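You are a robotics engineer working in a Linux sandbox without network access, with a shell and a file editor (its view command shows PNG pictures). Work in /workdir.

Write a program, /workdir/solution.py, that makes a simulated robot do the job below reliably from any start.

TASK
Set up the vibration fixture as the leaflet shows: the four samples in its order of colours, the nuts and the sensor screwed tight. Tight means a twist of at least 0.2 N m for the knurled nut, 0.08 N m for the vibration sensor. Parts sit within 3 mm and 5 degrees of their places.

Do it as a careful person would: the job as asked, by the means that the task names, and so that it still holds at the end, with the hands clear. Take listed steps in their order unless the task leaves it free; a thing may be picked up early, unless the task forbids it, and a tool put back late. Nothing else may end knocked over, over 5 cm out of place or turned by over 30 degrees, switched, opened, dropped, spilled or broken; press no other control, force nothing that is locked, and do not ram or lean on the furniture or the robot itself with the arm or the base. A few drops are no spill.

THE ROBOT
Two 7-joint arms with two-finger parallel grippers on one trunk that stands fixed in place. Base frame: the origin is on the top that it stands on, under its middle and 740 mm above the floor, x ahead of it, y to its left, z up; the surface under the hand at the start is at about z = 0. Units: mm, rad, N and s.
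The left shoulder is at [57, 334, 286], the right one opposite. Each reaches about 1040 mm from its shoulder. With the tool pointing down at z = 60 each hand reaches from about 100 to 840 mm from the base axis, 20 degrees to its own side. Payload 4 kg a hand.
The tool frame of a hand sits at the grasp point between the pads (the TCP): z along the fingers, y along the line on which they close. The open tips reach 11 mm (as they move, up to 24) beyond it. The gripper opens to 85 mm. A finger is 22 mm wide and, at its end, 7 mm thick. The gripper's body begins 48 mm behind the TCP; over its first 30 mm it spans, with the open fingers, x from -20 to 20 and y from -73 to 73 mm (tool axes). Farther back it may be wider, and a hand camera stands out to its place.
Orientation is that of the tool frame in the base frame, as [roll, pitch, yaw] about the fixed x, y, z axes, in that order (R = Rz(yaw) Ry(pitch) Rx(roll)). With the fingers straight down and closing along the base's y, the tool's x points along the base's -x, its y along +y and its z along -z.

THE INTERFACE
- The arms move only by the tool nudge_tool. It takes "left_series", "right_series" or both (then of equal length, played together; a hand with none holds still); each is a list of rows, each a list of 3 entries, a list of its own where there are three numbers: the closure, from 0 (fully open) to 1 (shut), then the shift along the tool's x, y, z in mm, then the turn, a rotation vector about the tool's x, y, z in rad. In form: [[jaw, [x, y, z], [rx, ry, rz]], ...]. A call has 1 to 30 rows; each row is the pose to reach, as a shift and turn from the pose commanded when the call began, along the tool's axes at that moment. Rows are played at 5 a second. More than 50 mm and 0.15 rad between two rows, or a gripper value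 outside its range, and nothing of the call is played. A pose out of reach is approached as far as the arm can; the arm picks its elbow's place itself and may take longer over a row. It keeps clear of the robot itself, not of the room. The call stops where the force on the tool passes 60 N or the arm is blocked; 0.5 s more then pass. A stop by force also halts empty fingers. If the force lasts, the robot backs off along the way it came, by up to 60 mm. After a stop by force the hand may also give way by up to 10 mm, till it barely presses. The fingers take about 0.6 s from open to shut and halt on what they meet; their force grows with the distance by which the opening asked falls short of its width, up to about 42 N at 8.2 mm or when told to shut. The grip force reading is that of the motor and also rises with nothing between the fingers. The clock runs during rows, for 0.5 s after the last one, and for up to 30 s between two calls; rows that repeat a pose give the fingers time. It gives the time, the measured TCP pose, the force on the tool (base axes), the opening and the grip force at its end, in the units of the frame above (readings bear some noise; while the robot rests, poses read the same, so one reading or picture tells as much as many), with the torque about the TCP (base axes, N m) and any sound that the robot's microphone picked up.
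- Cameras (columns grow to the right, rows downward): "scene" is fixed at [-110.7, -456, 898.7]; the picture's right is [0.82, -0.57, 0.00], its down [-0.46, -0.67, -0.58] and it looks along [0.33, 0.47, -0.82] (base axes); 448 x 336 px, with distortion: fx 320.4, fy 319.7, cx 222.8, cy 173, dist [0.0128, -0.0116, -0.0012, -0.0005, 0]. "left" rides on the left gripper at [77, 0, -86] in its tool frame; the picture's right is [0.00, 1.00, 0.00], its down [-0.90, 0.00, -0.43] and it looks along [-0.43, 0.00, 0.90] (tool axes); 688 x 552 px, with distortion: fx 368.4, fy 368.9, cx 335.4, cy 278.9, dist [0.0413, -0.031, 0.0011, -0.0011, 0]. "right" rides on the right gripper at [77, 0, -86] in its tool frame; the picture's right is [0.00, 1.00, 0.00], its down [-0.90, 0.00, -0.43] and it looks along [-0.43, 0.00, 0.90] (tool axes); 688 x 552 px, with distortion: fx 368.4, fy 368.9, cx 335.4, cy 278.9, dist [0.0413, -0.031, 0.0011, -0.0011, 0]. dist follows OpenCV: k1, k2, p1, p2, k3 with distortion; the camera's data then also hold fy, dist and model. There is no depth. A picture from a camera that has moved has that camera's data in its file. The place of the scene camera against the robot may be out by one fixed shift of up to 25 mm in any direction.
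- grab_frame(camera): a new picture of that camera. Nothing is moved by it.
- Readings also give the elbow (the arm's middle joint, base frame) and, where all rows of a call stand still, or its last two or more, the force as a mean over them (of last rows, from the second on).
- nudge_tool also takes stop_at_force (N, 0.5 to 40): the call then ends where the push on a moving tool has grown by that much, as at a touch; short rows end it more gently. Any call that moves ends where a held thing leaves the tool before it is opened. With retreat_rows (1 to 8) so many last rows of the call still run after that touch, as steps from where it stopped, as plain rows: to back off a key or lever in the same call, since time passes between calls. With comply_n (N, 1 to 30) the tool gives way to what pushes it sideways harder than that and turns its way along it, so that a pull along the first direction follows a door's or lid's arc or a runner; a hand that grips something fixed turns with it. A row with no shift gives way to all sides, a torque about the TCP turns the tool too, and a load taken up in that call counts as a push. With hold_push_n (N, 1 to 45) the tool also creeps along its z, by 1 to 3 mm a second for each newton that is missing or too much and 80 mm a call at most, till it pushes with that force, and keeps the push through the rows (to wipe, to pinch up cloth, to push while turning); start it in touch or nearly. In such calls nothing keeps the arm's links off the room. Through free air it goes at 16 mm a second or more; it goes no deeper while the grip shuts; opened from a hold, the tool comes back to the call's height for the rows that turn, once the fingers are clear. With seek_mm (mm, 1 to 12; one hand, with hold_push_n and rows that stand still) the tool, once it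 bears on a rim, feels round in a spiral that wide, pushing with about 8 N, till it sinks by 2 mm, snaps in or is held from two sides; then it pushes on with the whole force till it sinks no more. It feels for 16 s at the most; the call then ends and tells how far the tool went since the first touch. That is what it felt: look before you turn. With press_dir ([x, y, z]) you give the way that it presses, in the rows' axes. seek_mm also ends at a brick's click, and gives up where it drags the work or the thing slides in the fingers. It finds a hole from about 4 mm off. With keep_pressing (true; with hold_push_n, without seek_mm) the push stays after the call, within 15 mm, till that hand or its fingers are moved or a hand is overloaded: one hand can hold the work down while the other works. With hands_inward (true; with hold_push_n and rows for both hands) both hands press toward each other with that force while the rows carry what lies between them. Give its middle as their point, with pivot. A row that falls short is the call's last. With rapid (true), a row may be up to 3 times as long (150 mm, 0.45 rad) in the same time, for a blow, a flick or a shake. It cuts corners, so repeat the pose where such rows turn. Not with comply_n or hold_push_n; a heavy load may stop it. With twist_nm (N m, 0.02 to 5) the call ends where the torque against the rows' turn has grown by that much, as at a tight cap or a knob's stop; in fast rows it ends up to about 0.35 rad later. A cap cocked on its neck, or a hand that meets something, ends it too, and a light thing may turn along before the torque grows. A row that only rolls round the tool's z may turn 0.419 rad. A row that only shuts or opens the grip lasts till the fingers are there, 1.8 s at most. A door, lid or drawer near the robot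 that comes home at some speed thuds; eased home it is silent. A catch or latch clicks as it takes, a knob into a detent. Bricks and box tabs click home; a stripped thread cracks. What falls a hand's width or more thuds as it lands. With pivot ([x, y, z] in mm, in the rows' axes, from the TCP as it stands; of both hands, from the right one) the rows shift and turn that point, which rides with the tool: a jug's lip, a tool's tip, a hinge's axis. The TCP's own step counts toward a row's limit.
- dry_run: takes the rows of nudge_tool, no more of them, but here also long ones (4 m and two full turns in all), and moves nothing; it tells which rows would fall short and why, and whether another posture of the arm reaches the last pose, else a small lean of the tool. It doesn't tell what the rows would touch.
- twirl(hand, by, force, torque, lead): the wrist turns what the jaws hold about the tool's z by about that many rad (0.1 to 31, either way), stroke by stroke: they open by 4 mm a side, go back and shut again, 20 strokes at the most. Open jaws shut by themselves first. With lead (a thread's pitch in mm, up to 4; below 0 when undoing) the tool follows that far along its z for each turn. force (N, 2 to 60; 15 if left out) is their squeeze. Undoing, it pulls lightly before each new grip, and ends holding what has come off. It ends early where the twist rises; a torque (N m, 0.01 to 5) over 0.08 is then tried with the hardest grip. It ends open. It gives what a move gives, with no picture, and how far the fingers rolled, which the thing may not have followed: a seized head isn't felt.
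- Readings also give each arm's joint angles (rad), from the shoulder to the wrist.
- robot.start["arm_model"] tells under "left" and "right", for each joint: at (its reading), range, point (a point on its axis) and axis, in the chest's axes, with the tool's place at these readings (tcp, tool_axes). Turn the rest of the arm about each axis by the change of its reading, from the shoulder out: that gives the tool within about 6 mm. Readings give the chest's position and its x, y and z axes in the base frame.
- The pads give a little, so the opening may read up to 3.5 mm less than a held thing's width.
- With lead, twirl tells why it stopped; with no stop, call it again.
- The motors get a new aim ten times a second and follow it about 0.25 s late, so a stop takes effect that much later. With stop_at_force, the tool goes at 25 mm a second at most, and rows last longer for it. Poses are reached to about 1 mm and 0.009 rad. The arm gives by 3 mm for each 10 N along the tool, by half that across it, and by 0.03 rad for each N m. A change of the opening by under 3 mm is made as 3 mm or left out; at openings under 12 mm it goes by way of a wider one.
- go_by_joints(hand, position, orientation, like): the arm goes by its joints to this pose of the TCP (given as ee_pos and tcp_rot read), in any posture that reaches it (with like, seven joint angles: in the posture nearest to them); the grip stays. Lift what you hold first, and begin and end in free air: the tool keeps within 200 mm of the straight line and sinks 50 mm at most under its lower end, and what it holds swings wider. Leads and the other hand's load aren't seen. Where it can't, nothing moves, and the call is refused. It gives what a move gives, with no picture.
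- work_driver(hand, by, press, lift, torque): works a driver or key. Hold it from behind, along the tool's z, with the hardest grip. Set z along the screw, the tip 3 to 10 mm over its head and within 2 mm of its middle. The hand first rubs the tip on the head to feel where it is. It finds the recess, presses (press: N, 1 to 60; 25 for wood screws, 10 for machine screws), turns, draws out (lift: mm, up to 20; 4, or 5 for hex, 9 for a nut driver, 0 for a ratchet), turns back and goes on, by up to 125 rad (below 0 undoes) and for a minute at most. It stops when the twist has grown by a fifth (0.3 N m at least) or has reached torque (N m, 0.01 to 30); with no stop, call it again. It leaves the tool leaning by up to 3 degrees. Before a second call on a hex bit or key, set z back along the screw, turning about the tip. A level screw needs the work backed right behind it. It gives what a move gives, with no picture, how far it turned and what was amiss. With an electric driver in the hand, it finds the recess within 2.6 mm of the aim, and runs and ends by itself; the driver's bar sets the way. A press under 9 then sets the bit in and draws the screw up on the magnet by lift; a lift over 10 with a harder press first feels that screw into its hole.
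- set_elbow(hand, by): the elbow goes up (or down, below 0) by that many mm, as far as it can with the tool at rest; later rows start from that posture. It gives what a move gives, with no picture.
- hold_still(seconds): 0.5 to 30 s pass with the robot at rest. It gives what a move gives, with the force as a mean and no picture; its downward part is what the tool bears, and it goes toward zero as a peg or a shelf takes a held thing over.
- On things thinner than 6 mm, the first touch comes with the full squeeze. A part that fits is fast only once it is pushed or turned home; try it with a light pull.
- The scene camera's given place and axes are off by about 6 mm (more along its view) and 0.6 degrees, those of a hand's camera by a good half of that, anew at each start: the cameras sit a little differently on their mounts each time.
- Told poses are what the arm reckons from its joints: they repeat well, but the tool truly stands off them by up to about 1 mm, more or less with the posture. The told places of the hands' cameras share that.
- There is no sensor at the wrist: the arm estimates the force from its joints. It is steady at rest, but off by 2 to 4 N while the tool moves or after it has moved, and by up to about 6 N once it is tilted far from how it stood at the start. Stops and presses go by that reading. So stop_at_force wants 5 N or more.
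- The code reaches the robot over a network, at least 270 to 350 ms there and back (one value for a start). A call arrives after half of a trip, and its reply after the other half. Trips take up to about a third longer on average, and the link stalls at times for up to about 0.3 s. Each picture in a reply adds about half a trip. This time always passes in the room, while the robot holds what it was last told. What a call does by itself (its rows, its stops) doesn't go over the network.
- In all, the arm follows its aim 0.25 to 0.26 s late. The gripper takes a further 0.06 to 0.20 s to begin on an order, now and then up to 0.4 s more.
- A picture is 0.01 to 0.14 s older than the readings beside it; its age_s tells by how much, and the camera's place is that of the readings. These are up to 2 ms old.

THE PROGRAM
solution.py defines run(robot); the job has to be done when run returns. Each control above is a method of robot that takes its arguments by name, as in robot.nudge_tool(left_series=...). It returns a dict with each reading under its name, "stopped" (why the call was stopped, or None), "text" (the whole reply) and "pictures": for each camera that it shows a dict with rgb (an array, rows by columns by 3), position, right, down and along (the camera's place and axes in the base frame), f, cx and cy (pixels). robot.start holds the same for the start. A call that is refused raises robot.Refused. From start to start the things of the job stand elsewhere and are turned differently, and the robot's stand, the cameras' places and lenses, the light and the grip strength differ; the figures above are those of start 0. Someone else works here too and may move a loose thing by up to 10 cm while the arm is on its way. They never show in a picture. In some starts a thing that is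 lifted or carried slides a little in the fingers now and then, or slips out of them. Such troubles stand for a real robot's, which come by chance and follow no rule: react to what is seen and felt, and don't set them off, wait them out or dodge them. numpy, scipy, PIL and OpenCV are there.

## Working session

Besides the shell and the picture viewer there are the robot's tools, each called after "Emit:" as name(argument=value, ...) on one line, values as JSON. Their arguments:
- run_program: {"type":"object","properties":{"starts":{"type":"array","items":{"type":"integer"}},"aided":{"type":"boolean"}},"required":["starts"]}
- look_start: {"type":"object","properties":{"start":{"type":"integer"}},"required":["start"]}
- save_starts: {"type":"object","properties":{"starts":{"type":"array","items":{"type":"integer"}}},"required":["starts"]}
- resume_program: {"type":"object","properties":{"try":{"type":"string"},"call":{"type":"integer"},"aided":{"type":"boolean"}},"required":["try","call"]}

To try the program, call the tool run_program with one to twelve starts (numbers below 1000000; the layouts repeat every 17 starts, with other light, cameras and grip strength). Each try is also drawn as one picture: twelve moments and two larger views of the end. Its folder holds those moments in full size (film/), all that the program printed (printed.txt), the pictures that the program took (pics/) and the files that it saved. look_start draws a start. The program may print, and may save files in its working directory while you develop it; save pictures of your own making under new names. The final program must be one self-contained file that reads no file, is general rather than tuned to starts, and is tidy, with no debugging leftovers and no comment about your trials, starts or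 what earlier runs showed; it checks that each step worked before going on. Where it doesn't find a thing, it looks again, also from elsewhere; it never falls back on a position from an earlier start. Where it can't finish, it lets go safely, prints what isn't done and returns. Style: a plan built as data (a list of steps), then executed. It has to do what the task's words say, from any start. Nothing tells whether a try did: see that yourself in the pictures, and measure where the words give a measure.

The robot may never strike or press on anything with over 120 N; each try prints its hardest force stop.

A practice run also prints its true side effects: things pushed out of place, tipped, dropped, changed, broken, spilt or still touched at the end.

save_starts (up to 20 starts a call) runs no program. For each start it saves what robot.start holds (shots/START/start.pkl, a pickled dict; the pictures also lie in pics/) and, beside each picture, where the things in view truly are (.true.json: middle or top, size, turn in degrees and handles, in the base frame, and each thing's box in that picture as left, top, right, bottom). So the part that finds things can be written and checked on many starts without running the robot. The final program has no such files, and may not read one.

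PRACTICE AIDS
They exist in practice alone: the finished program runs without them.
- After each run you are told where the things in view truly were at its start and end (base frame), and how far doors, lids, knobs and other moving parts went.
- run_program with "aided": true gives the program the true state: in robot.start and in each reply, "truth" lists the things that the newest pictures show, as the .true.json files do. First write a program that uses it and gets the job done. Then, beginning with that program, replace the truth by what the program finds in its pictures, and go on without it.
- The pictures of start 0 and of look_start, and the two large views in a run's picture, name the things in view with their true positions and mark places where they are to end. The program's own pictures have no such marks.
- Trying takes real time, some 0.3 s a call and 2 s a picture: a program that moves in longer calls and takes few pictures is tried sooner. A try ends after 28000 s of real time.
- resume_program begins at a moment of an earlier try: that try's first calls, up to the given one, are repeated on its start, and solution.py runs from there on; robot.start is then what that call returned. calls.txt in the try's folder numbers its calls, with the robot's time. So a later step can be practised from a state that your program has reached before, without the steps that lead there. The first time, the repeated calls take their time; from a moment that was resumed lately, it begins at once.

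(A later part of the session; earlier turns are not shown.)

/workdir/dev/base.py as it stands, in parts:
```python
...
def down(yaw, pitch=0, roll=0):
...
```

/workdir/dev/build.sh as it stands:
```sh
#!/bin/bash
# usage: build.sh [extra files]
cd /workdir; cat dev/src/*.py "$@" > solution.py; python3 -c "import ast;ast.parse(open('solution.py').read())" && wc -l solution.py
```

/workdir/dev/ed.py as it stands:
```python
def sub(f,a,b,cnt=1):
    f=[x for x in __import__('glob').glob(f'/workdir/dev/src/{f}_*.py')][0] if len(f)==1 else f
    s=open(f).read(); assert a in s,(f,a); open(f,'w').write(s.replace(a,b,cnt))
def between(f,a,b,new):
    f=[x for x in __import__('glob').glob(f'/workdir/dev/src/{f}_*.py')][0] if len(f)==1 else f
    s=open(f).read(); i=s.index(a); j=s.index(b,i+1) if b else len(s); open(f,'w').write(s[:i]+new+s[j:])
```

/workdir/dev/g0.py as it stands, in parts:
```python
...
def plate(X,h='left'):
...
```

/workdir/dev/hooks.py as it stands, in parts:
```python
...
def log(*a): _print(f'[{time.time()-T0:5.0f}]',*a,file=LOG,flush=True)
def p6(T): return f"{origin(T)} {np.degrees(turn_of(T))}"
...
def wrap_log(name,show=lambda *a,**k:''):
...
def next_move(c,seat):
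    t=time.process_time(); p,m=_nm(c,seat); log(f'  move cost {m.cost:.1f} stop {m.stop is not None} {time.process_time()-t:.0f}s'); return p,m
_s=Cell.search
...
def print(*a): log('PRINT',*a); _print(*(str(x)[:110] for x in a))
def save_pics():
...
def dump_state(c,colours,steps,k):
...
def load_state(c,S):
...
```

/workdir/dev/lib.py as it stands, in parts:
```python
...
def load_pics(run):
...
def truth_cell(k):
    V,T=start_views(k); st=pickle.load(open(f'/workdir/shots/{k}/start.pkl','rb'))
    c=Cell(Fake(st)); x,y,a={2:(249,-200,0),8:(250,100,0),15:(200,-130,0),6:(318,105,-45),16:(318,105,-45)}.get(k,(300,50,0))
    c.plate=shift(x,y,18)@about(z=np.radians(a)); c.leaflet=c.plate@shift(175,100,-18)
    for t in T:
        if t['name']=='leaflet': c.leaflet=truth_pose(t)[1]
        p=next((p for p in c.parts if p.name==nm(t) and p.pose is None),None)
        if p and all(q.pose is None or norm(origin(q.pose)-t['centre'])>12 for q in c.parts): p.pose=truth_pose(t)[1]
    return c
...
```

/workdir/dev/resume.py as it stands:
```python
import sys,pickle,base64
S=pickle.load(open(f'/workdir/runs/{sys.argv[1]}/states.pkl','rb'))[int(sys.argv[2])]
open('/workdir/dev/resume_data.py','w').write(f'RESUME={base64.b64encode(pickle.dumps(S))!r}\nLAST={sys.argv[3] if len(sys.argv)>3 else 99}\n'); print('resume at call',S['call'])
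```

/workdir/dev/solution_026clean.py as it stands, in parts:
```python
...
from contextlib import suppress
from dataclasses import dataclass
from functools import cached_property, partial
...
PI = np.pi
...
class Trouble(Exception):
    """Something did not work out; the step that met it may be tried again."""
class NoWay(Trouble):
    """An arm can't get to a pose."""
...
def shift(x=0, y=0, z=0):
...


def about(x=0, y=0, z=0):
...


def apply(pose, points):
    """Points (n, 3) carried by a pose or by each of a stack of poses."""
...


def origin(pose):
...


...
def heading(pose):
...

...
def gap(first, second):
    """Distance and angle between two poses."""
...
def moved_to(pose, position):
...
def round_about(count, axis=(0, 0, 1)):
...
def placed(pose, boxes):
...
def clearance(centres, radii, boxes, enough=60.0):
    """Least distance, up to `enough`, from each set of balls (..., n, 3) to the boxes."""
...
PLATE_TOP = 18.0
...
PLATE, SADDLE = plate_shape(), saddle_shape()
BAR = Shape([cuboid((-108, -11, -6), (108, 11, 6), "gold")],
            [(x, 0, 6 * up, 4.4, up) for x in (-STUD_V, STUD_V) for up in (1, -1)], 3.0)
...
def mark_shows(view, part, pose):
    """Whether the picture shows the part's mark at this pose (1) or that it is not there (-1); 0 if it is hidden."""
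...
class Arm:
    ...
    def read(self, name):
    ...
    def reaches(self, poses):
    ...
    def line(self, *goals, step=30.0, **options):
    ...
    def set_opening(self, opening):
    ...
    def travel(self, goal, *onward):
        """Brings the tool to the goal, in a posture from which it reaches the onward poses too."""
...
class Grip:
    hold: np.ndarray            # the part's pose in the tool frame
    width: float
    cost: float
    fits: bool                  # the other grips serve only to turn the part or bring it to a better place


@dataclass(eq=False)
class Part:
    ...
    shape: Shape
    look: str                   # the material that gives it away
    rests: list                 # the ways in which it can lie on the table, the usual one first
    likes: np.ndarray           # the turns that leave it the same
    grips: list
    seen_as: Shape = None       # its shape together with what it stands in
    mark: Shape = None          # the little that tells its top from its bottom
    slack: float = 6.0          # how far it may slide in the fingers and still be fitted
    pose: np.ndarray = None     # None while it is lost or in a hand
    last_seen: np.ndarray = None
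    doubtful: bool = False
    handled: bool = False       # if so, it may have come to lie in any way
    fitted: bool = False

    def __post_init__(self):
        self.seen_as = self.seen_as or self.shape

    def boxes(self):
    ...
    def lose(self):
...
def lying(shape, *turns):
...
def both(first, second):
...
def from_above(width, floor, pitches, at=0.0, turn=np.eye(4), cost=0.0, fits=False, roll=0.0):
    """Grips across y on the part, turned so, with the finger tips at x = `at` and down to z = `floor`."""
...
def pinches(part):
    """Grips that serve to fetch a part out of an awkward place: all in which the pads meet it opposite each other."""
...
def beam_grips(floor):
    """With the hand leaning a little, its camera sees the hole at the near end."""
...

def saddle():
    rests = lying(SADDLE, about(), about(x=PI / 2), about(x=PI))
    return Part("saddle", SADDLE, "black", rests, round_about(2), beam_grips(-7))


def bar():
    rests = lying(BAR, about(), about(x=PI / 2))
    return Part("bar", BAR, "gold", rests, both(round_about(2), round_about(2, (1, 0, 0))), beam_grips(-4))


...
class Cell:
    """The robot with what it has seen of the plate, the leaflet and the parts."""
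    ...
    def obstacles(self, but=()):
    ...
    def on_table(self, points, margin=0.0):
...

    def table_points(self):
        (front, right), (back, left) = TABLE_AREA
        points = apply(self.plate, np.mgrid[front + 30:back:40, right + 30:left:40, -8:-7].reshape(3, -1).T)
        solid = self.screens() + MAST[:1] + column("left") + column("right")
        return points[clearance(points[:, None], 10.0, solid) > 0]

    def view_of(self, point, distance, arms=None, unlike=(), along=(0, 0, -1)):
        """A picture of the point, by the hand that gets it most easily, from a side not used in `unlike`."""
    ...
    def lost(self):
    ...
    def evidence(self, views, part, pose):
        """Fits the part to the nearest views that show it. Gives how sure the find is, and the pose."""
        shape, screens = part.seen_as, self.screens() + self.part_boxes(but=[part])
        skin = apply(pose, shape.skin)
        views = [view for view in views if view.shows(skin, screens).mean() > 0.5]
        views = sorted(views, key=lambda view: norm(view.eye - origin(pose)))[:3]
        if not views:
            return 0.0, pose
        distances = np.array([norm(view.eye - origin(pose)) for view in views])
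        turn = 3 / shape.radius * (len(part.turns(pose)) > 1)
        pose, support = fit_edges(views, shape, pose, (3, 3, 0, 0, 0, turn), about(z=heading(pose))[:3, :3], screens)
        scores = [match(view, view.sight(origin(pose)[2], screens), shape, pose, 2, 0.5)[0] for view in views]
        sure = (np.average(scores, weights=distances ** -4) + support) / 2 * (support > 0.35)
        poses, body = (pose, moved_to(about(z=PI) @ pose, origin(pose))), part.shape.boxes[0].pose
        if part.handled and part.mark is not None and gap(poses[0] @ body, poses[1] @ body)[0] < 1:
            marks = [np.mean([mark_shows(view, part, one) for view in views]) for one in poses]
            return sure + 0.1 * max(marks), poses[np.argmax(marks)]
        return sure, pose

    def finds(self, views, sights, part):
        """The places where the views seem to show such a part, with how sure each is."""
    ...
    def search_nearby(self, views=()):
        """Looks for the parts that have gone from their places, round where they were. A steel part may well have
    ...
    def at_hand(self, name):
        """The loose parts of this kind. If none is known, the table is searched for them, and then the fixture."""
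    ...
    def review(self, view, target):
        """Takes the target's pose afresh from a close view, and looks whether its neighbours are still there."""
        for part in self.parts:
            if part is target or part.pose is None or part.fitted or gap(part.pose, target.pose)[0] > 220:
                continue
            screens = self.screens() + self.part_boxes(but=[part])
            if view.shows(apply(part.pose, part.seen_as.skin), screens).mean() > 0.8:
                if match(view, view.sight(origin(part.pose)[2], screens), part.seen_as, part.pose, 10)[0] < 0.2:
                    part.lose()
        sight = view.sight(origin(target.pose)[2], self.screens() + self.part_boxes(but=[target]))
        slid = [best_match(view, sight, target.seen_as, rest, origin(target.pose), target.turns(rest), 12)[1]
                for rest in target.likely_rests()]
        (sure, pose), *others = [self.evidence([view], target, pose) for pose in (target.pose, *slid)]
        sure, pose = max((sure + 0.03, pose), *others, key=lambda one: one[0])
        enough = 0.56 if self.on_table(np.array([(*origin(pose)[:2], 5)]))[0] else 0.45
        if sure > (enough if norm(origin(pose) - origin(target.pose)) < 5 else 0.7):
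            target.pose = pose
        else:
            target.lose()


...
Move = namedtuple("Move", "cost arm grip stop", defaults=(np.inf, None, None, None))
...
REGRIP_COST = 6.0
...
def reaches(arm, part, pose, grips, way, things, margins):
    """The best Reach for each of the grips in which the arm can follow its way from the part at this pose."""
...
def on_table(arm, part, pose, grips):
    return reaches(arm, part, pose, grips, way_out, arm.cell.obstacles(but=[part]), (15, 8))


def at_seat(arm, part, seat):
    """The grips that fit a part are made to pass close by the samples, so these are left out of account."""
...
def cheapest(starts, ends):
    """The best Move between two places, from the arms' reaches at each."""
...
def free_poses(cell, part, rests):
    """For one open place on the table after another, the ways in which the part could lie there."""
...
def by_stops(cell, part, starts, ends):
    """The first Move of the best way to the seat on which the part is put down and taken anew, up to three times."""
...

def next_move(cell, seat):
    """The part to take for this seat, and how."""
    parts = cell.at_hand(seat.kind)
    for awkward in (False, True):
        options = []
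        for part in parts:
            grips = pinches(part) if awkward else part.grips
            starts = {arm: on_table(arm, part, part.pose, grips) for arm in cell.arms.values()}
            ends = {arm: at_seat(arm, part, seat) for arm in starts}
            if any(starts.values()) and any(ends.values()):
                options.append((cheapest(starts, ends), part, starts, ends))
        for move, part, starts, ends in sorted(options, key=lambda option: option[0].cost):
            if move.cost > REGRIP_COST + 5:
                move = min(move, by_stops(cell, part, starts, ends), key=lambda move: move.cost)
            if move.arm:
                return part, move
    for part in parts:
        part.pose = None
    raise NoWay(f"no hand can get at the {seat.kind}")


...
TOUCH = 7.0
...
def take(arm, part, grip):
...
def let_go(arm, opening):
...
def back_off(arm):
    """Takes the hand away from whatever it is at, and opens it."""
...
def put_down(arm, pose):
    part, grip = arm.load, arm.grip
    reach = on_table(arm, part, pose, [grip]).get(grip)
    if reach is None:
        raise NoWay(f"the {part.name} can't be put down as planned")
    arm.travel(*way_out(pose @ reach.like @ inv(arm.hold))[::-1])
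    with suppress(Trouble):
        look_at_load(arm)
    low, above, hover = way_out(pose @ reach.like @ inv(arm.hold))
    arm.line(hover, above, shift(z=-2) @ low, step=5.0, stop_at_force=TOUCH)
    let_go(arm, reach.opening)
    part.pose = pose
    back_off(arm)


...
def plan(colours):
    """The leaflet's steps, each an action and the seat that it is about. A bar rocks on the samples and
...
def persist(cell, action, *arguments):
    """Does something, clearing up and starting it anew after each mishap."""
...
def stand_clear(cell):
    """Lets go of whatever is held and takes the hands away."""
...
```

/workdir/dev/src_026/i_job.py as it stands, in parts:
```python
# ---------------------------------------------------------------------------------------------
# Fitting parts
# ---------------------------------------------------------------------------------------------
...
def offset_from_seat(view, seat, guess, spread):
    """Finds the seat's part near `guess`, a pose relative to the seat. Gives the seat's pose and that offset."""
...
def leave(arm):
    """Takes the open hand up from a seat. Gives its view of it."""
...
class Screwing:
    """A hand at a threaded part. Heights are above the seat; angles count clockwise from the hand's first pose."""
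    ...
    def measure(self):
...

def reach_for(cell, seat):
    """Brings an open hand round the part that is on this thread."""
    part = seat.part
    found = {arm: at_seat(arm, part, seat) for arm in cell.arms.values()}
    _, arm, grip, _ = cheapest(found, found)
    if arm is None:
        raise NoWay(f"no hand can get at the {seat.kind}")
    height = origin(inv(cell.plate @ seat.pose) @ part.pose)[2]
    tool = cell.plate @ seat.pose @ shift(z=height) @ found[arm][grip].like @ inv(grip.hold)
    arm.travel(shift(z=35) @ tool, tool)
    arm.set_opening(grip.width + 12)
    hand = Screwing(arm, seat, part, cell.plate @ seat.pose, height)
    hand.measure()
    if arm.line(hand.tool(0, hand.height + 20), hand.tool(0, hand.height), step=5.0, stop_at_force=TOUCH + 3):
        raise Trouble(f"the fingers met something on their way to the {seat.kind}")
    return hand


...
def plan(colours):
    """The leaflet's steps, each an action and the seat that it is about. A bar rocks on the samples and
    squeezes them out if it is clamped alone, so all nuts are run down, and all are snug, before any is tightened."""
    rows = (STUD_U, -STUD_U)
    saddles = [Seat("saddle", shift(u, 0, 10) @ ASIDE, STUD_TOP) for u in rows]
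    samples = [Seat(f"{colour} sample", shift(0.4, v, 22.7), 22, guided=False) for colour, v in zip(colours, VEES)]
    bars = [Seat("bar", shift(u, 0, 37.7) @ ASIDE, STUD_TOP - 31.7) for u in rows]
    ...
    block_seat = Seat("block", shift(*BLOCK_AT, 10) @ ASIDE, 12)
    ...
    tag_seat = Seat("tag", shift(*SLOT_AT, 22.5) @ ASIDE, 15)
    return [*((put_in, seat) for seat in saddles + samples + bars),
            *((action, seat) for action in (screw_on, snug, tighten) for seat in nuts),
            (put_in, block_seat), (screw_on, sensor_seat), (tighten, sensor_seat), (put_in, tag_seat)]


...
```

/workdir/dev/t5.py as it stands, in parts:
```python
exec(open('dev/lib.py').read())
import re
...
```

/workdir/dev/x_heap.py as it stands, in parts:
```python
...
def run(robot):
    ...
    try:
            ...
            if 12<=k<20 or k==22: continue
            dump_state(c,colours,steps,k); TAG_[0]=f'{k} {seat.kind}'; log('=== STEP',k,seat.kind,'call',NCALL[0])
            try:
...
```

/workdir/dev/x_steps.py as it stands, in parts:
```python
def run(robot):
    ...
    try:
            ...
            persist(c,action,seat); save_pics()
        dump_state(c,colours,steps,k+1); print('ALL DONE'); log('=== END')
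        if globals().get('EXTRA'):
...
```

View /workdir/dev/m2.png

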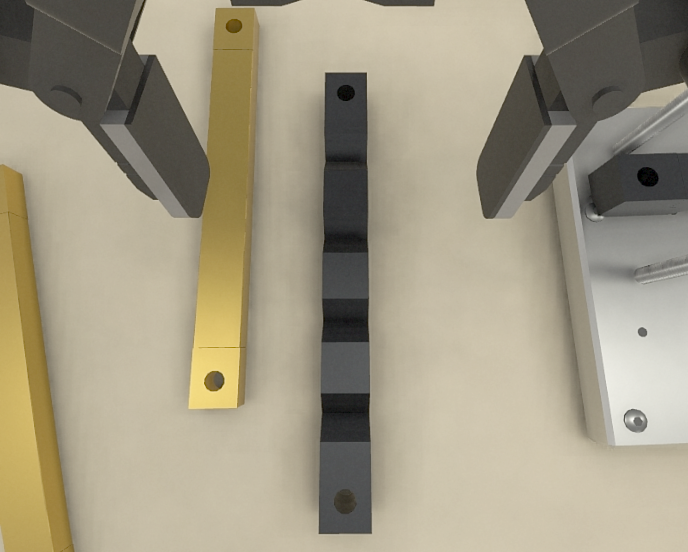

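```bash
cd /workdir && cat > dev/t.py <<'E'
exec(open('dev/ed.py').read())
# evidence
sub('g','''        sure = (np.average(scores, weights=distances ** -4) + support) / 2 * (support > 0.35)
        poses, body = (pose, moved_to(about(z=PI) @ pose, origin(pose))), part.shape.boxes[0].pose
        if part.handled and part.mark is not None and gap(poses[0] @ body, poses[1] @ body)[0] < 1:
            marks = [np.mean([mark_shows(view, part, one) for view in views]) for one in poses]
''','''        sure = (np.average(scores, weights=distances ** -4) + support) / 2 * (support > 0.35)
        if shape is SADDLE and pose[2, 2] < -0.9:
            sure -= 0.1     # the few edges of its blank underside are found on its top as well
        poses, body = (pose, moved_to(about(z=PI) @ pose, origin(pose))), part.shape.boxes[0].pose
        if part.handled and part.mark is not None and gap(poses[0] @ body, poses[1] @ body)[0] < 1:
            level = np.abs(pose[2, :3]).max() > 0.998
            marks = [np.mean([mark_shows(view, part, one) for view in views]) for one in poses[:1 + level]]
''')
sub('g','''        enough = 0.56 if self.on_table(np.array([(*origin(pose)[:2], 5)]))[0] else 0.45
''','''        enough = 0.45 if self.over_plate(pose) else 0.56
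''')
sub('g','''    def table_points(self):''','''    def over_plate(self, pose):
        point = np.array([(*origin(pose)[:2], PLATE_TOP / 2)])
        return clearance(point, 0.0, placed(self.plate, PLATE.boxes[:1])) < 0

    def table_points(self):''')
# parts
sub('f','''    fits: bool                  # the other grips serve only to turn the part or bring it to a better place
''','''    fits: bool                  # the other grips serve only to turn the part or bring it to a better place
    poise: np.ndarray = None    # a pose on an edge in which to let the part go, so that it falls over
''')
sub('f','''def saddle():
    rests = lying(SADDLE, about(), about(x=PI / 2), about(x=PI))
    return Part("saddle", SADDLE, "black", rests, round_about(2), beam_grips(-7))


def bar():
    rests = lying(BAR, about(), about(x=PI / 2))
    return Part("bar", BAR, "gold", rests, both(round_about(2), round_about(2, (1, 0, 0))), beam_grips(-4))
''','''def tipping_grips(shape, roll):
    """Shallow grips on a beam that lies rolled over by this angle, in which to tip it back by a quarter turn."""
    _, width, height = np.ptp(apply(about(x=roll), shape.corners), axis=0)
    poise, = lying(shape, about(x=roll - 0.94))
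    return [replace(grip, poise=poise) for side, at in itertools.product(round_about(2), (0, -42, 42))
            for grip in from_above(width, height / 2 - 7.5, [0], at, side @ about(x=roll), abs(at) / 21)]


def saddle():
    rests = lying(SADDLE, about(), about(x=PI / 2), about(x=PI))
    return Part("saddle", SADDLE, "black", rests, round_about(2), beam_grips(-7),
                tipping=tipping_grips(SADDLE, PI / 2) + tipping_grips(SADDLE, PI))


def bar():
    rests = lying(BAR, about(), about(x=PI / 2))
    return Part("bar", BAR, "gold", rests, both(round_about(2), round_about(2, (1, 0, 0))), beam_grips(-4),
                tipping=tipping_grips(BAR, PI / 2))
''')
sub('f','''    pose: np.ndarray = None     # None while''','''    tipping: list = ()          # the grips for when it lies the wrong way up
    pose: np.ndarray = None     # None while''')
sub('a','from dataclasses import dataclass','from dataclasses import dataclass, replace')
# handling
between('h','def next_move(','# ------','''def tipping_move(cell, part):
    """The Move that turns a beam back if it lies on its side or upside down."""
    starts = {arm: on_table(arm, part, part.pose, part.tipping) for arm in cell.arms.values()}
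    moves = [Move()]
    for grip in {grip for found in starts.values() for grip in found}:
        for poses in itertools.islice(free_poses(cell, part, [grip.poise]), 6):
            moves += [cheapest(starts, {arm: on_table(arm, part, pose, [grip]) for arm in starts})._replace(stop=pose)
                      for pose in poses]
    return min(moves, key=lambda move: move.cost)


def next_move(cell, seat):
    """The part to take for this seat, and how. One that has fallen onto the fixture comes first."""
    parts = cell.at_hand(seat.kind)
    groups = [[part for part in parts if cell.over_plate(part.pose) == fallen] for fallen in (True, False)]
    for group, awkward in itertools.product(groups, (False, True)):
        options = []
        for part in group:
            move = Move() if awkward else tipping_move(cell, part)
            if move.arm:
                return part, move
            grips = pinches(part) if awkward else part.grips
            starts = {arm: on_table(arm, part, part.pose, grips) for arm in cell.arms.values()}
            ends = {arm: at_seat(arm, part, seat) for arm in starts}
            if any(starts.values()) and any(ends.values()):
                options.append((cheapest(starts, ends), part, starts, ends))
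        for move, part, starts, ends in sorted(options, key=lambda option: option[0].cost):
            if move.cost > REGRIP_COST + 5:
                move = min(move, by_stops(cell, part, starts, ends), key=lambda move: move.cost)
            if move.arm:
                return part, move
    for part in parts:
        part.pose = None
    raise NoWay(f"no hand can get at the {seat.kind}")


''')
sub('h','''    let_go(arm, reach.opening)
    part.pose = pose
    back_off(arm)
''','''    let_go(arm, reach.opening if grip.poise is None else grip.width + 4)
    part.pose = pose
    if grip.poise is not None:
        arm.line(arm.aim @ shift(z=-25), step=3.0)
        part.lose()
    back_off(arm)
''')
# job
sub('i','''# ---------------------------------------------------------------------------------------------
# Screwing''','''def go_over(cell, seat, height=0.0):
    """Brings a hand over the part that is at this seat, so high above its place. Gives the arm and the grip's pose."""
    found = {arm: at_seat(arm, seat.part, seat) for arm in cell.arms.values()}
    _, arm, grip, _ = cheapest(found, found)
    if arm is None:
        raise NoWay(f"no hand can get at the {seat.kind}")
    tool = cell.plate @ seat.pose @ shift(z=height) @ found[arm][grip].like @ inv(grip.hold)
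    arm.travel(shift(z=35 if seat.pitch else 60) @ tool, tool)
    arm.set_opening(grip.width + (12 if seat.pitch else 5))
    return arm, tool


def true_up(cell, seat):
    """Slides a sample back along its vees if something has knocked it out of place."""
    guess, views = inv(cell.plate @ seat.pose) @ seat.part.pose, []
    for _ in range(3):
        views.append(cell.view_of(origin(seat.part.pose), 200, unlike=views))
        home, offset = offset_from_seat(views[-1], seat, guess, (4, 0.3, 0.3, 0, 0, 0))
        error = home[:3, 0] * origin(offset)[0]
        if norm(error) < 1.8:
            return
        arm, tool = go_over(cell, seat)
        opening, start, end = arm.opening, shift(*error / 2) @ tool, shift(*-error / 2) @ tool
        if not arm.line(shift(z=30) @ start, start, step=4.0, stop_at_force=TOUCH + 3):
            arm.set_opening(0)
            arm.line(end, step=2.0, stop_at_force=20)
            arm.set_opening(opening)
        leave(arm)
    raise Trouble(f"the {seat.kind} does not stay in its place")


# ---------------------------------------------------------------------------------------------
# Screwing''')
between('i','def reach_for(','    hand.measure()\n    if arm.line(hand.tool(0','''def reach_for(cell, seat):
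    """Brings an open hand round the part that is on this thread."""
    height = origin(inv(cell.plate @ seat.pose) @ seat.part.pose)[2]
    arm, _ = go_over(cell, seat, height)
    hand = Screwing(arm, seat, seat.part, cell.plate @ seat.pose, height)
''')
sub('i','''saddles + samples + bars),
''','''saddles + samples + bars),
            *((true_up, seat) for seat in samples),
''')
E
python3 dev/t.py && dev/build.sh && python3 dev/lint.py; grep -n "def reach_for" -A14 dev/src/i_job.py
```

```text
2309 solution.py
used once: ['__post_init__']
undefined: set()
long: [] blank runs: 0
265:def reach_for(cell, seat):
266-    """Brings an open hand round the part that is on this thread."""
267-    height = origin(inv(cell.plate @ seat.pose) @ seat.part.pose)[2]
268-    arm, _ = go_over(cell, seat, height)
269-    hand = Screwing(arm, seat, seat.part, cell.plate @ seat.pose, height)
270-    hand.measure()
271-    if arm.line(hand.tool(0, hand.height + 20), hand.tool(0, hand.height), step=5.0, stop_at_force=TOUCH + 3):
272-        raise Trouble(f"the fingers met something on their way to the {seat.kind}")
273-    return hand
274-
275-
276-def screw_on(cell, seat):
277-    """Starts the part on its thread and runs it down to just short of its seat."""
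278-    hand = reach_for(cell, seat) if already_there(cell, seat) else start_thread(cell, seat)
279-    hand.run_down(0.6)
```

```bash
cd /workdir && cat > dev/t.py <<'E'
exec(open('dev/ed.py').read())
sub('i','''def go_over(cell, seat, height=0.0):
    """Brings a hand over the part that is at this seat, so high above its place. Gives the arm and the grip's pose."""
''','''def go_over(cell, seat, height, margin):
    """Brings a hand, opened by this margin, over the part that is so high above its seat.
    Gives the arm and the grip's pose."""
''')
sub('i','''    arm.travel(shift(z=35 if seat.pitch else 60) @ tool, tool)
    arm.set_opening(grip.width + (12 if seat.pitch else 5))
''','''    arm.travel(shift(z=seat.depth + 27) @ tool, tool)
    arm.set_opening(grip.width + margin)
''')
sub('i','go_over(cell, seat)\n','go_over(cell, seat, height=0, margin=5)\n')
sub('i','go_over(cell, seat, height)\n','go_over(cell, seat, height, margin=12)\n')
E
python3 dev/t.py; cat > dev/t2.py <<'E'
exec(open('dev/lib.py').read())
R=np.random.default_rng(1)
for k in (0,2,5,6,8,15):
    c=truth_cell(k)
    for name,rest in (('saddle',1),('saddle',2),('bar',1),('saddle',0)):
        p=next((p for p in c.parts if p.name==name and p.pose is not None),None)
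        if p is None: continue
        keep=p.pose; p.pose=shift(*origin(keep)[:2])@about(z=heading(keep))@p.rests[rest]; p.handled=True
        t=time.time(); m=tipping_move(c,p)
        print(k,name,rest,origin(p.pose).round(),f'{m.cost:.1f}',m.arm and (m.arm.side,p.tipping.index(m.grip),origin(m.stop).round()),f'{time.time()-t:.1f}s',flush=True)
        p.pose=keep
E
python3 dev/t2.py
```

```text
0 saddle 1 [334. 217.  11.] 2.0 ('right', 0, array([ 530., -320.,   15.])) 1.4s
0 saddle 2 [334. 217.  10.] inf None 0.6s
0 bar 1 [255. 345.  11.] 3.3 ('right', 0, array([ 530., -320.,   11.])) 1.1s
0 saddle 0 [334. 217.  10.] inf None 0.0s
2 saddle 1 [ 345. -167.   11.] 2.1 ('left', 3, array([239., 230.,  15.])) 1.1s
2 saddle 2 [ 345. -167.   10.] inf None 0.5s
2 bar 1 [170.  84.  11.] 1.8 ('right', 0, array([359., 230.,  11.])) 2.0s
2 saddle 0 [ 345. -167.   10.] inf None 0.0s
5 saddle 1 [189. 212.  11.] 4.3 ('right', 3, array([ 170., -160.,   15.])) 1.3s
5 saddle 2 [189. 212.  10.] inf None 0.5s
5 bar 1 [321. 346.  11.] 3.3 ('left', 0, array([450., 480.,  11.])) 1.3s
5 saddle 0 [189. 212.  10.] inf None 0.0s
6 saddle 1 [671. 289.  11.] 2.4 ('left', 3, array([474., 444.,  15.])) 1.5s
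6 saddle 2 [671. 289.  10.] inf None 0.6s
6 bar 1 [488. 300.  11.] 2.3 ('left', 0, array([474., 388.,  11.])) 2.1s
6 saddle 0 [671. 289.  10.] inf None 0.0s
8 saddle 1 [237. 268.  11.] 2.4 ('right', 3, array([ 480., -190.,   15.])) 1.8s
8 saddle 2 [237. 268.  10.] inf None 0.7s
8 bar 1 [281. 408.  11.] 6.4 ('left', 5, array([360., 450.,  11.])) 1.9s
8 saddle 0 [237. 268.  10.] inf None 0.0s
15 saddle 1 [304. 356.  11.] inf None 0.7s
15 saddle 2 [304. 356.  10.] inf None 0.5s
15 bar 1 [206. 180.  11.] inf None 1.0s
15 saddle 0 [304. 356.  10.] inf None 0.0s
```

```bash
cd /workdir && cat > dev/t.py <<'E'
exec(open('dev/ed.py').read())
sub('h','''    return reaches(arm, part, pose, grips, way_out, arm.cell.obstacles(but=[part]), (15, 8))
''','''    least = 8 if all(grip.poise is None for grip in grips) else 4
    return reaches(arm, part, pose, grips, way_out, arm.cell.obstacles(but=[part]), (15, least))
''')
sub('h','reach.opening if grip.poise is None else grip.width + 4','reach.opening')
sub('dev/lib.py','15:(200,-130,0)','15:(250,-100,0)')
E
python3 dev/t.py; python3 dev/t2.py
```

```text
0 saddle 1 [334. 217.  11.] 2.0 ('right', 0, array([ 530., -320.,   15.])) 1.5s
0 saddle 2 [334. 217.  10.] 2.0 ('right', 9, array([ 530., -320.,   15.])) 1.5s
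0 bar 1 [255. 345.  11.] 3.3 ('right', 0, array([ 530., -320.,   11.])) 1.1s
0 saddle 0 [334. 217.  10.] inf None 0.0s
2 saddle 1 [ 345. -167.   11.] 2.1 ('left', 3, array([239., 230.,  15.])) 1.1s
2 saddle 2 [ 345. -167.   10.] 2.1 ('left', 9, array([239., 230.,  15.])) 1.2s
2 bar 1 [170.  84.  11.] 1.8 ('right', 0, array([359., 230.,  11.])) 2.0s
2 saddle 0 [ 345. -167.   10.] inf None 0.0s
5 saddle 1 [189. 212.  11.] 4.3 ('right', 3, array([ 170., -160.,   15.])) 1.3s
5 saddle 2 [189. 212.  10.] 3.9 ('right', 9, array([ 170., -160.,   15.])) 1.4s
5 bar 1 [321. 346.  11.] 3.3 ('left', 0, array([450., 480.,  11.])) 1.3s
5 saddle 0 [189. 212.  10.] inf None 0.0s
6 saddle 1 [671. 289.  11.] 2.4 ('left', 3, array([474., 444.,  15.])) 1.5s
6 saddle 2 [671. 289.  10.] 2.4 ('left', 9, array([474., 444.,  15.])) 1.6s
6 bar 1 [488. 300.  11.] 2.3 ('left', 3, array([474., 388.,  11.])) 2.1s
6 saddle 0 [671. 289.  10.] inf None 0.0s
8 saddle 1 [237. 268.  11.] 2.4 ('right', 3, array([ 480., -190.,   15.])) 1.8s
8 saddle 2 [237. 268.  10.] 1.9 ('right', 6, array([ 480., -190.,   15.])) 2.2s
8 bar 1 [281. 408.  11.] 6.4 ('left', 5, array([360., 450.,  11.])) 1.9s
8 saddle 0 [237. 268.  10.] inf None 0.0s
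15 saddle 1 [304. 356.  11.] 4.1 ('left', 3, array([480., 330.,  15.])) 1.5s
15 saddle 2 [304. 356.  10.] 4.1 ('left', 6, array([480., 330.,  15.])) 1.6s
15 bar 1 [206. 180.  11.] 2.4 ('right', 3, array([480., 330.,  11.])) 1.6s
15 saddle 0 [304. 356.  10.] inf None 0.0s
```

```bash
cd /workdir && cat > dev/x_tip.py <<'E'

def truth_of(c,name):
    key={'saddle':'saddle','bar':'clamp'}.get(name,name.split()[0])
    return [(apply(inv(c.plate),[t['centre']])[0].round(1).tolist(),t['tilt'],t['yaw']) for t in PICS[-1]['truth'] or [] if key in t['name']]
def upset(c,name,roll,more,lift=0):
    if c.lost(): c.search_nearby()
    parts=sorted(c.at_hand(name),key=lambda p:not p.handled); keep=parts[0].tipping; part=parts[0]
    part.tipping=[replace(g,poise=shift(z=lift)@lying(part.shape,about(x=roll+more))[0]) for g in tipping_grips(part.shape,roll)]
    m=tipping_move(c,part); part.tipping=keep
    if not m.arm: log('NO UPSET'); return
    take(m.arm,part,m.grip); put_down(m.arm,m.stop); c.search_nearby(); log('UPSET',name,truth_of(c,name),None if part.pose is None else p6(part.pose))
wrap_log('true_up',lambda c,seat:seat.kind); wrap_log('go_over')
def run(robot):
    c=Cell(robot); CELL[0]=c
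    try:
        if 'RESUME' in globals(): colours,steps,k0=load_state(c,pickle.loads(base64.b64decode(RESUME)))
        else: colours=persist(c,get_bearings); steps=plan(colours); k0=0
        for k,(action,seat) in list(enumerate(steps))[k0:12]:
            dump_state(c,colours,steps,k); TAG_[0]=f'{k} {seat.kind}'; log('=== STEP',k,seat.kind,'call',NCALL[0])
            if k==0: persist(c,upset,'saddle',0,1.0,3); persist(c,upset,'saddle',PI/2,0.94)
            if k==6: persist(c,upset,'bar',0,1.15,9)
            off={2:6,4:-3.5}.get(k,0); keep=seat.pose; seat.pose=shift(off)@keep
            persist(c,action,seat); seat.pose=keep
            if off: seat.part.pose=c.plate@shift(-off)@inv(c.plate)@seat.part.pose
            if k>=8: log('TRUE',truth_of(c,seat.kind))
            save_pics()
        print('ALL DONE'); stand_clear(c)
    except Exception as e:
        log(traceback.format_exc()); print('FAIL',TAG_[0],repr(e))
    finally: save_pics()
TRIES=4
E
dev/build.sh dev/hooks.py dev/x_tip.py
```

```text
2442 solution.py
```

Emit:
run_program(starts=[1,6], aided=true)

```text
start 1: the program ran to its end; ended at 683 s after 369 calls; force stops 0; side effects: none; picture: runs/027_start1/film.png
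truly, at the start (base frame, mm): vee saddle middle [274.0, 233.0, 10.0], turned -15.0 degrees; clamp bar middle [288.0, 352.0, 6.0], turned -2.0 degrees; vee saddle middle [241.0, 301.0, 10.0], turned -1.0 degrees; clamp bar middle [324.0, 446.0, 6.0], turned 5.0 degrees; red mated pair middle [377.0, -396.0, 13.0], turned 85.0 degrees; blue mated pair middle [425.0, -198.0, 13.0], turned 176.0 degrees; white mated pair middle [310.0, -322.0, 13.0], turned -86.0 degrees; green mated pair middle [315.0, -162.0, 13.0], turned -31.0 degrees; sensor block middle [29.0, -188.0, 14.0], turned 172.0 degrees; lot tag middle [447.0, -319.0, 31.0], turned -82.0 degrees; knurled nut middle [141.0, -349.0, 8.0], turned -98.0 degrees; knurled nut middle [135.0, -257.0, 8.0], turned -113.0 degrees; knurled nut middle [433.0, -48.0, 8.0], turned -55.0 degrees; knurled nut middle [146.0, -110.0, 8.0], turned -84.0 degrees; vibration sensor middle [100.0, 4.0, 9.0], turned -113.0 degrees; tag holder middle [447.0, -319.0, 12.0], turned -82.0 degrees
truly, at the end (base frame, mm): vee saddle middle [332.0, 49.0, 28.0], turned -90.0 degrees; clamp bar middle [269.0, 50.0, 56.0], turned -90.0 degrees; vee saddle middle [268.0, 49.0, 28.0], turned -90.0 degrees; clamp bar middle [332.0, 50.0, 56.0], turned -90.0 degrees; red mated pair middle [301.0, 112.0, 41.0], turned -90.0 degrees; blue mated pair middle [301.0, 70.0, 41.0], turned -90.0 degrees; white mated pair middle [301.0, 28.0, 41.0], turned -90.0 degrees; green mated pair middle [300.0, -14.0, 41.0], turned -90.0 degrees; sensor block middle [29.0, -188.0, 14.0], turned 172.0 degrees; lot tag middle [447.0, -319.0, 31.0], turned -82.0 degrees; knurled nut middle [141.0, -349.0, 8.0], turned -98.0 degrees; knurled nut middle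 [135.0, -257.0, 8.0], turned -113.0 degrees; knurled nut middle [433.0, -48.0, 8.0], turned -55.0 degrees; knurled nut middle [146.0, -110.0, 8.0], turned -84.0 degrees; vibration sensor middle [100.0, 4.0, 9.0], turned -113.0 degrees
Mishap: the saddle was not between the fingers as it should be
ALL DONE

start 6: the program ran to its end; ended at 848 s after 433 calls; force stops 0; side effects: none; picture: runs/027_start6/film.png
truly, at the start (base frame, mm): vee saddle middle [671.0, 289.0, 10.0], turned -32.0 degrees; clamp bar middle [488.0, 300.0, 6.0], turned -25.0 degrees; vee saddle middle [396.0, 267.0, 10.0], turned -51.0 degrees; clamp bar middle [708.0, 405.0, 6.0], turned -57.0 degrees; red mated pair middle [-71.0, -182.0, 13.0], turned 32.0 degrees; blue mated pair middle [151.0, 235.0, 13.0], turned -131.0 degrees; white mated pair middle [109.0, -65.0, 13.0], turned 172.0 degrees; green mated pair middle [-53.0, 120.0, 13.0], turned 116.0 degrees; sensor block middle [353.0, 6.0, 14.0], turned 28.0 degrees; lot tag middle [123.0, -222.0, 31.0], turned -154.0 degrees; knurled nut middle [106.0, 104.0, 8.0], turned 130.0 degrees; knurled nut middle [20.0, 239.0, 8.0], turned -173.0 degrees; knurled nut middle [280.0, -159.0, 8.0], turned 133.0 degrees; vibration sensor middle [48.0, -137.0, 9.0], turned -30.0 degrees; leaflet middle [527.0, -46.0, 133.0], turned -128.0 degrees
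truly, at the end (base frame, mm): vee saddle middle [341.0, 83.0, 28.0], turned -135.0 degrees; clamp bar middle [296.0, 128.0, 56.0], turned -135.0 degrees; vee saddle middle [295.0, 129.0, 28.0], turned 45.0 degrees; clamp bar middle [341.0, 83.0, 56.0], turned -135.0 degrees; red mated pair middle [363.0, 150.0, 41.0], turned 45.0 degrees; blue mated pair middle [333.0, 120.0, 41.0], turned -135.0 degrees; white mated pair middle [303.0, 91.0, 41.0], turned -135.0 degrees; green mated pair middle [275.0, 60.0, 41.0], turned 45.0 degrees; sensor block middle [353.0, 6.0, 14.0], turned 28.0 degrees; lot tag middle [123.0, -222.0, 31.0], turned -154.0 degrees; knurled nut middle [106.0, 104.0, 8.0], turned 130.0 degrees; knurled nut middle [20.0, 239.0, 8.0], turned -173.0 degrees; knurled nut middle [280.0, -159.0, 8.0], turned 133.0 degrees; vibration sensor middle [48.0, -137.0, 9.0], turned -30.0 degrees
ALL DONE
```

```bash
cd /workdir; for r in 1 6; do echo == $r; grep -E "UPSET|STEP|> take|> put_down|SEARCH|TROUBLE|PRINT|TRUE|go_over|HEAP" runs/027_start$r/log.txt | cut -c1-210 | head -70; done
```

```text
== 1
[  170]   SEARCH [('red sample', [378.0, -394.0, 13.0]), ('green sample', [315.0, -160.0, 13.0]), ('blue sample', [425.0, -198.0, 13.0]), ('bar', [323.0, 446.0, 6.0]), ('bar', [287.0, 352.0, 6.0]), ('saddle', [
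[  170] === STEP 0 saddle call 90
[  171] > take right saddle [275. 233.  10.] grip (np.float64(22.0), 0.0)
[  199] > put_down [ 90.64 160.67  17.66] [ 42.5  -48.09 -88.02]
[  234]   SEARCH [('saddle', [107.0, 159.0, 10.0])]
[  234] UPSET saddle [([-194.6, 108.4, -8.2], 0, -96.0), ([-60.1, 250.8, -8.1], 0, -1.0)] [106.63 158.79  10.  ] [ 0.    0.   83.59]
[  234] NO UPSET
[  234] > take right saddle [107. 159.  10.] grip 0
[  245] < TROUBLE take the saddle was not between the fingers as it should be
[  245] PRINT Mishap: the saddle was not between the fingers as it should be
[  254]   SEARCH [('saddle', [152.0, 139.0, 10.0])]
[  254] > take right saddle [152. 139.  10.] grip 0
[  295] === STEP 1 saddle call 166
[  295] > take right saddle [242. 302.  10.] grip 0
[  335] === STEP 2 red sample call 187
[  336] > take right red sample [ 378. -394.   13.] grip 2
[  375] === STEP 3 blue sample call 210
[  376] > take right blue sample [ 425. -198.   13.] grip 1
[  409] === STEP 4 white sample call 232
[  409] > take right white sample [ 309. -321.   13.] grip 2
[  446] === STEP 5 green sample call 255
[  446] > take right green sample [ 315. -160.   13.] grip 1
[  483] === STEP 6 bar call 277
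[  484] NO UPSET
[  484] > take left bar [323. 446.   6.] grip 0
[  531] === STEP 7 bar call 304
[  531] > take left bar [287. 352.   6.] grip 0
[  565] === STEP 8 red sample call 325
[  568] > go_over 
[  599] TRUE [([0.5, 62.0, 23.0], 1, -90.0)]
[  599] === STEP 9 blue sample call 342
[  602] TRUE [([0.6, 20.0, 23.0], 23, -90.0)]
[  602] === STEP 10 white sample call 345
[  604] > go_over 
[  631] TRUE [([0.7, -22.0, 23.0], 7, -90.0)]
[  631] === STEP 11 green sample call 363
[  634] TRUE [([-0.1, -64.0, 23.0], 7, -90.0)]
[  634] PRINT ALL DONE
== 6
[  235]   SEARCH [('red sample', [-71.0, -181.0, 13.0]), ('green sample', [-53.0, 121.0, 13.0]), ('blue sample', [151.0, 235.0, 13.0]), ('bar', [487.0, 300.0, 6.0]), ('bar', [709.0, 407.0, 6.0]), ('saddle', [39
[  235] === STEP 0 saddle call 115
[  236] > take left saddle [396. 267.  10.] grip (np.float64(22.0), 0.0)
[  255] > put_down [359.08 445.8   17.66] [53.08 26.23 48.01]
[  282]   SEARCH [('saddle', [362.0, 442.0, 11.0])]
[  282] UPSET saddle [([121.7, 378.8, -8.9], 0, -32.0), ([-204.5, 270.1, -8.5], 90, -126.0)] [362.28 441.52  11.  ] [82.76 41.87 41.87]
[  284] > take left saddle [362. 442.  11.] grip (np.float64(20.0), 0.0)
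[  299] > put_down [359.08 445.8   14.56] [131.07  64.73  21.12]
[  320]   SEARCH [('saddle', [365.0, 441.0, 10.0])]
[  320] UPSET saddle [([121.7, 378.8, -8.9], 0, -32.0), ([-203.1, 271.5, -9.5], 180, -127.0)] [364.5  440.99  10.  ] [161.08  80.33   0.  ]
[  321] > take left saddle [365. 441.  10.] grip (np.float64(22.0), 0.0)
[  336] > put_down [359.08 445.8   14.78] [115.54  57.07  28.99]
[  366]   SEARCH [('saddle', [354.0, 455.0, 11.0])]
[  368] > take left saddle [354. 455.  11.] grip (np.float64(20.0), 0.0)
[  384] > put_down [359.08 445.8   14.56] [33.54 16.56 50.76]
[  407]   SEARCH [('saddle', [354.0, 451.0, 10.0])]
[  408] > take left saddle [670. 289.  10.] grip 0
[  445] === STEP 1 saddle call 228
[  445] > take left saddle [354. 451.  10.] grip 0
[  482] === STEP 2 red sample call 249
[  482] > take left red sample [ -71. -181.   13.] grip 1
[  524] === STEP 3 blue sample call 272
[  525] > take right blue sample [151. 235.  13.] grip 0
[  566] === STEP 4 white sample call 299
[  567] > take right white sample [110. -63.  13.] grip 1
[  603] === STEP 5 green sample call 321
[  603] > take right green sample [-53. 121.  13.] grip 0
[  638] === STEP 6 bar call 343
[  638] NO UPSET
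[  639] > take left bar [709. 407.   6.] grip 0
[  675] === STEP 7 bar call 367
[  676] > take left bar [487. 300.   6.] grip 0
[  710] === STEP 8 red sample call 389
[  713] > go_over 
[  736] TRUE [([1.3, 64.5, 21.8], 23, 45.0)]
[  736] === STEP 9 blue sample call 406
[  738] TRUE [([1.2, 22.0, 21.8], 7, -135.0)]
[  738] === STEP 10 white sample call 409
[  740] > go_over 
[  763] TRUE [([0.4, -21.1, 21.8], 1, -135.0)]
[  763] === STEP 11 green sample call 426
[  765] TRUE [([2.4, -62.8, 21.8], 9, 45.0)]
[  765] PRINT ALL DONE
```

```bash
cd /workdir && grep -n -A22 "> take right saddle \[107" runs/027_start1/log.txt | cut -c1-230; cat > dev/t.py <<'E'
exec(open('dev/lib.py').read())
P=load_pics('027_start1')
for i,p in enumerate(P):
    if p['tag'].startswith('0 '): print(i,p['call'],[(np.round(t['centre']).tolist(),t['yaw']) for t in p['truth'] or [] if 'saddle' in t['name']])
E
python3 dev/t.py
```

```text
122:[  234] > take right saddle [107. 159.  10.] grip 0
123-[  237] 131 nudge r5  t=282 [104.1 142.7  92. ] F [0.4 0.7 2.9] M [-0.19  0.    0.07] w 85.2 q  
124-[  238] 132 set_e  {'hand': 'right', 'by': 14.047173605029343} t=284 [104.  142.5  92.9] F [ 1.2 -0.6  1.6] M [0.01 0.13 0.19] w 85.2 q [1.168, 0.585, -0.438, 1.972, 0.611, 0.445, -0.583] 
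125-[  239] 133 PIC 26 right
126-[  239]     fit SADDLE [0.28 0.83 0.  ] [0.   0.   0.01] 0.97
127-[  239]     sure saddle 0.91 moved 0.9
128-[  239]     fit SADDLE [-2.64  0.82  0.  ] [0.   0.   0.48] 0.96
129-[  239]     sure saddle 0.91 moved 0.9
130-[  239]     fit SADDLE [2.12 0.8  0.  ] [0.   0.   0.84] 0.49
131-[  239]     sure saddle 0.67 moved 2.5
132-[  239]     fit SADDLE [-2.67  0.82  0.  ] [0.   0.   0.48] 0.88
133-[  239]     sure saddle 0.76 moved 0.9
134-[  241] 134 nudge r2  t=286 [104.2 142.5  92.8] F [ 1.9 -1.2  1.2] M [0.18 0.27 0.03] w 36.9 q  
135-[  243] 135 nudge r14 {'stop_at_force': 10.0} t=290 [104.9 154.1  28.7] F [ 0.3 -0.1  0. ] M [ 0.08 -0.09  0.01] w 36.9 q [1.293, 0.717, -0.267, 1.976, 0.707, 0.276, -0.681] 
136-[  244] 136 PIC 27 right
137-[  244]     fit SADDLE [ 1.28  1.43 -0.  ] [ 0.    0.   -0.12] 0.00
138-[  245] 137 nudge r2  t=292 [105.1 154.1  29.1] F [0.2 0.  0. ] M [ 0.07 -0.1   0.  ] w 36.9 q  
139-[  245] < TROUBLE take the saddle was not between the fingers as it should be
140-[  245] PRINT Mishap: the saddle was not between the fingers as it should be
141-[  245] > recover 
142-[  246] 138 nudge r4 {'stop_at_force': 15} t=294 [105.5 154.4  49.7] F [-0.9 -1.6 -1.2] M [ 0.21 -0.12 -0.07] w 36.9 q  
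143-[  248] 139 nudge r4  t=295 [104.  143.4  92.9] F [1.2 0.  0.6] M [-0.01  0.02  0.11] w 36.9 q  
144-[  249] 140 nudge r2  t=297 [104.  143.4  92.9] F [1.  0.1 0.5] M [0.   0.05 0.12] w 84.9 q  
21 101 [([274.0, 233.0, 10.0], -15.0), ([241.0, 301.0, 10.0], -1.0)]
22 104 [([274.0, 233.0, 10.0], -15.0), ([241.0, 301.0, 10.0], -1.0)]
23 107 [([274.0, 233.0, 75.0], -15.0), ([241.0, 301.0, 10.0], -1.0)]
24 114 [([54.0, 165.0, 62.0], -97.0), ([241.0, 301.0, 10.0], -1.0)]
25 129 [([106.0, 159.0, 10.0], -96.0), ([241.0, 301.0, 10.0], -1.0)]
26 133 [([106.0, 159.0, 10.0], -96.0), ([241.0, 301.0, 10.0], -1.0)]
27 136 [([152.0, 139.0, 10.0], -97.0), ([241.0, 301.0, 10.0], -1.0)]
28 144 [([152.0, 139.0, 10.0], -97.0), ([241.0, 301.0, 10.0], -1.0)]
29 147 [([152.0, 139.0, 10.0], -97.0), ([241.0, 301.0, 10.0], -1.0)]
30 150 [([152.0, 139.0, 10.0], -97.0), ([241.0, 301.0, 10.0], -1.0)]
31 153 [([151.0, 129.0, 74.0], -97.0), ([241.0, 301.0, 10.0], -1.0)]
32 157 [([332.0, 50.0, 102.0], -90.0), ([241.0, 301.0, 10.0], -1.0)]
33 159 [([333.0, 49.0, 85.0], -90.0), ([241.0, 301.0, 10.0], -1.0)]
34 166 [([332.0, 50.0, 28.0], -90.0), ([241.0, 301.0, 10.0], -1.0)]
```

```bash
cd /workdir && for r in 5 6 9; do echo == $r; grep -E "STEP|DROPPED|LIES|FAILED" runs/026_start$r/log.txt | cut -c1-200 | head -8; done; python3 dev/resume.py 026_start5 0 2 && dev/build.sh dev/hooks.py dev/resume_data.py dev/x_steps.py
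```

```text
== 5
[  224] === STEP 0 saddle call 108
[  270] DROPPED saddle [27.27 -2.92 82.22]
[  271] LIES []
[  762] === STEP 1 saddle call 338
[ 2194] PRINT FAILED saddle 4 tries have failed
== 6
[  267] === STEP 0 saddle call 117
[  297] DROPPED saddle [ 17.9  -12.17  86.  ]
[  298] LIES [([-19.0, -23.0, 10.0], 90, -123.0), ([-57.0, 169.0, -9.0], 0, -51.0)]
[  404] === STEP 1 saddle call 192
[ 1651] PRINT FAILED saddle 4 tries have failed
== 9
[  192] === STEP 0 saddle call 88
[  229] DROPPED saddle [32.02  0.16 97.98]
[  230] LIES []
[  349] === STEP 1 saddle call 190
[ 1378] PRINT FAILED saddle 4 tries have failed
resume at call 127
2432 solution.py
```

Emit:
resume_program(try="026_start5", call=127, aided=true)

```text
start 5: the program ran to its end; ended at 584 s after 141 calls; force stops 0; side effects: none; picture: runs/028_start5/film.png
truly, at the start (base frame, mm): vee saddle middle [189.0, 212.0, 10.0], turned 178.0 degrees; clamp bar middle [321.0, 346.0, 6.0], turned -1.0 degrees; vee saddle middle [272.0, 285.0, 10.0], turned -1.0 degrees; clamp bar middle [229.0, 444.0, 6.0], turned -165.0 degrees; red mated pair middle [277.0, -201.0, 13.0], turned -16.0 degrees; blue mated pair middle [33.0, -177.0, 13.0], turned -40.0 degrees; white mated pair middle [482.0, -281.0, 13.0], turned -176.0 degrees; green mated pair middle [381.0, -395.0, 13.0], turned -72.0 degrees; sensor block middle [405.0, 136.0, 14.0], turned 154.0 degrees; lot tag middle [390.0, -300.0, 31.0], turned -80.0 degrees; knurled nut middle [406.0, -92.0, 8.0], turned 107.0 degrees; knurled nut middle [77.0, -25.0, 8.0], turned -83.0 degrees; knurled nut middle [116.0, 36.0, 8.0], turned 28.0 degrees; knurled nut middle [253.0, -315.0, 8.0], turned 115.0 degrees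; vibration sensor middle [136.0, -263.0, 9.0], turned 55.0 degrees; tag holder middle [390.0, -300.0, 12.0], turned -80.0 degrees
truly, at the end (base frame, mm): vee saddle middle [332.0, 50.0, 28.0], turned 90.0 degrees; clamp bar middle [321.0, 346.0, 6.0], turned -1.0 degrees; vee saddle middle [268.0, 50.0, 28.0], turned -90.0 degrees; clamp bar middle [229.0, 444.0, 6.0], turned -165.0 degrees; red mated pair middle [277.0, -201.0, 13.0], turned -16.0 degrees; blue mated pair middle [33.0, -177.0, 13.0], turned -40.0 degrees; white mated pair middle [482.0, -281.0, 13.0], turned -176.0 degrees; green mated pair middle [381.0, -395.0, 13.0], turned -72.0 degrees; sensor block middle [405.0, 136.0, 14.0], turned 154.0 degrees; lot tag middle [390.0, -300.0, 31.0], turned -80.0 degrees; knurled nut middle [406.0, -92.0, 8.0], turned 107.0 degrees; knurled nut middle [77.0, -25.0, 8.0], turned -83.0 degrees; knurled nut middle [116.0, 36.0, 8.0], turned 28.0 degrees; knurled nut middle [253.0, -315.0, 8.0], turned 115.0 degrees; vibration sensor middle [136.0, -263.0, 9.0], turned 55.0 degrees
ALL DONE
```

```bash
cd /workdir && grep -E "STEP|> take|> put_down|TROUBLE|PRINT|HEAP" runs/028_start5/log.txt | cut -c1-160; python3 dev/resume.py 026_start6 0 2 && dev/build.sh dev/hooks.py dev/resume_data.py dev/x_steps.py; python3 - <<'E'
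import pickle
print(pickle.load(open('/workdir/runs/026_start9/states.pkl','rb'))[0]['call'])
E
```

```text
[  176] === STEP 0 saddle call 127
[  238] > take left saddle [310.  56.  28.] grip (np.float64(22.0), 0.0)
[  266] > put_down [530.23 400.4   14.78] [115.54  57.07  28.99]
[  294] > take left saddle [523. 406.  11.] grip (np.float64(20.0), 0.0)
[  308] > put_down [530.23 400.4   14.56] [33.54 16.56 50.76]
[  334] > take left saddle [526. 404.  10.] grip 0
[  366] === STEP 1 saddle call 238
[  366] > take right saddle [271. 286.  10.] grip 0
[  406] PRINT ALL DONE
resume at call 136
2432 solution.py
110
```

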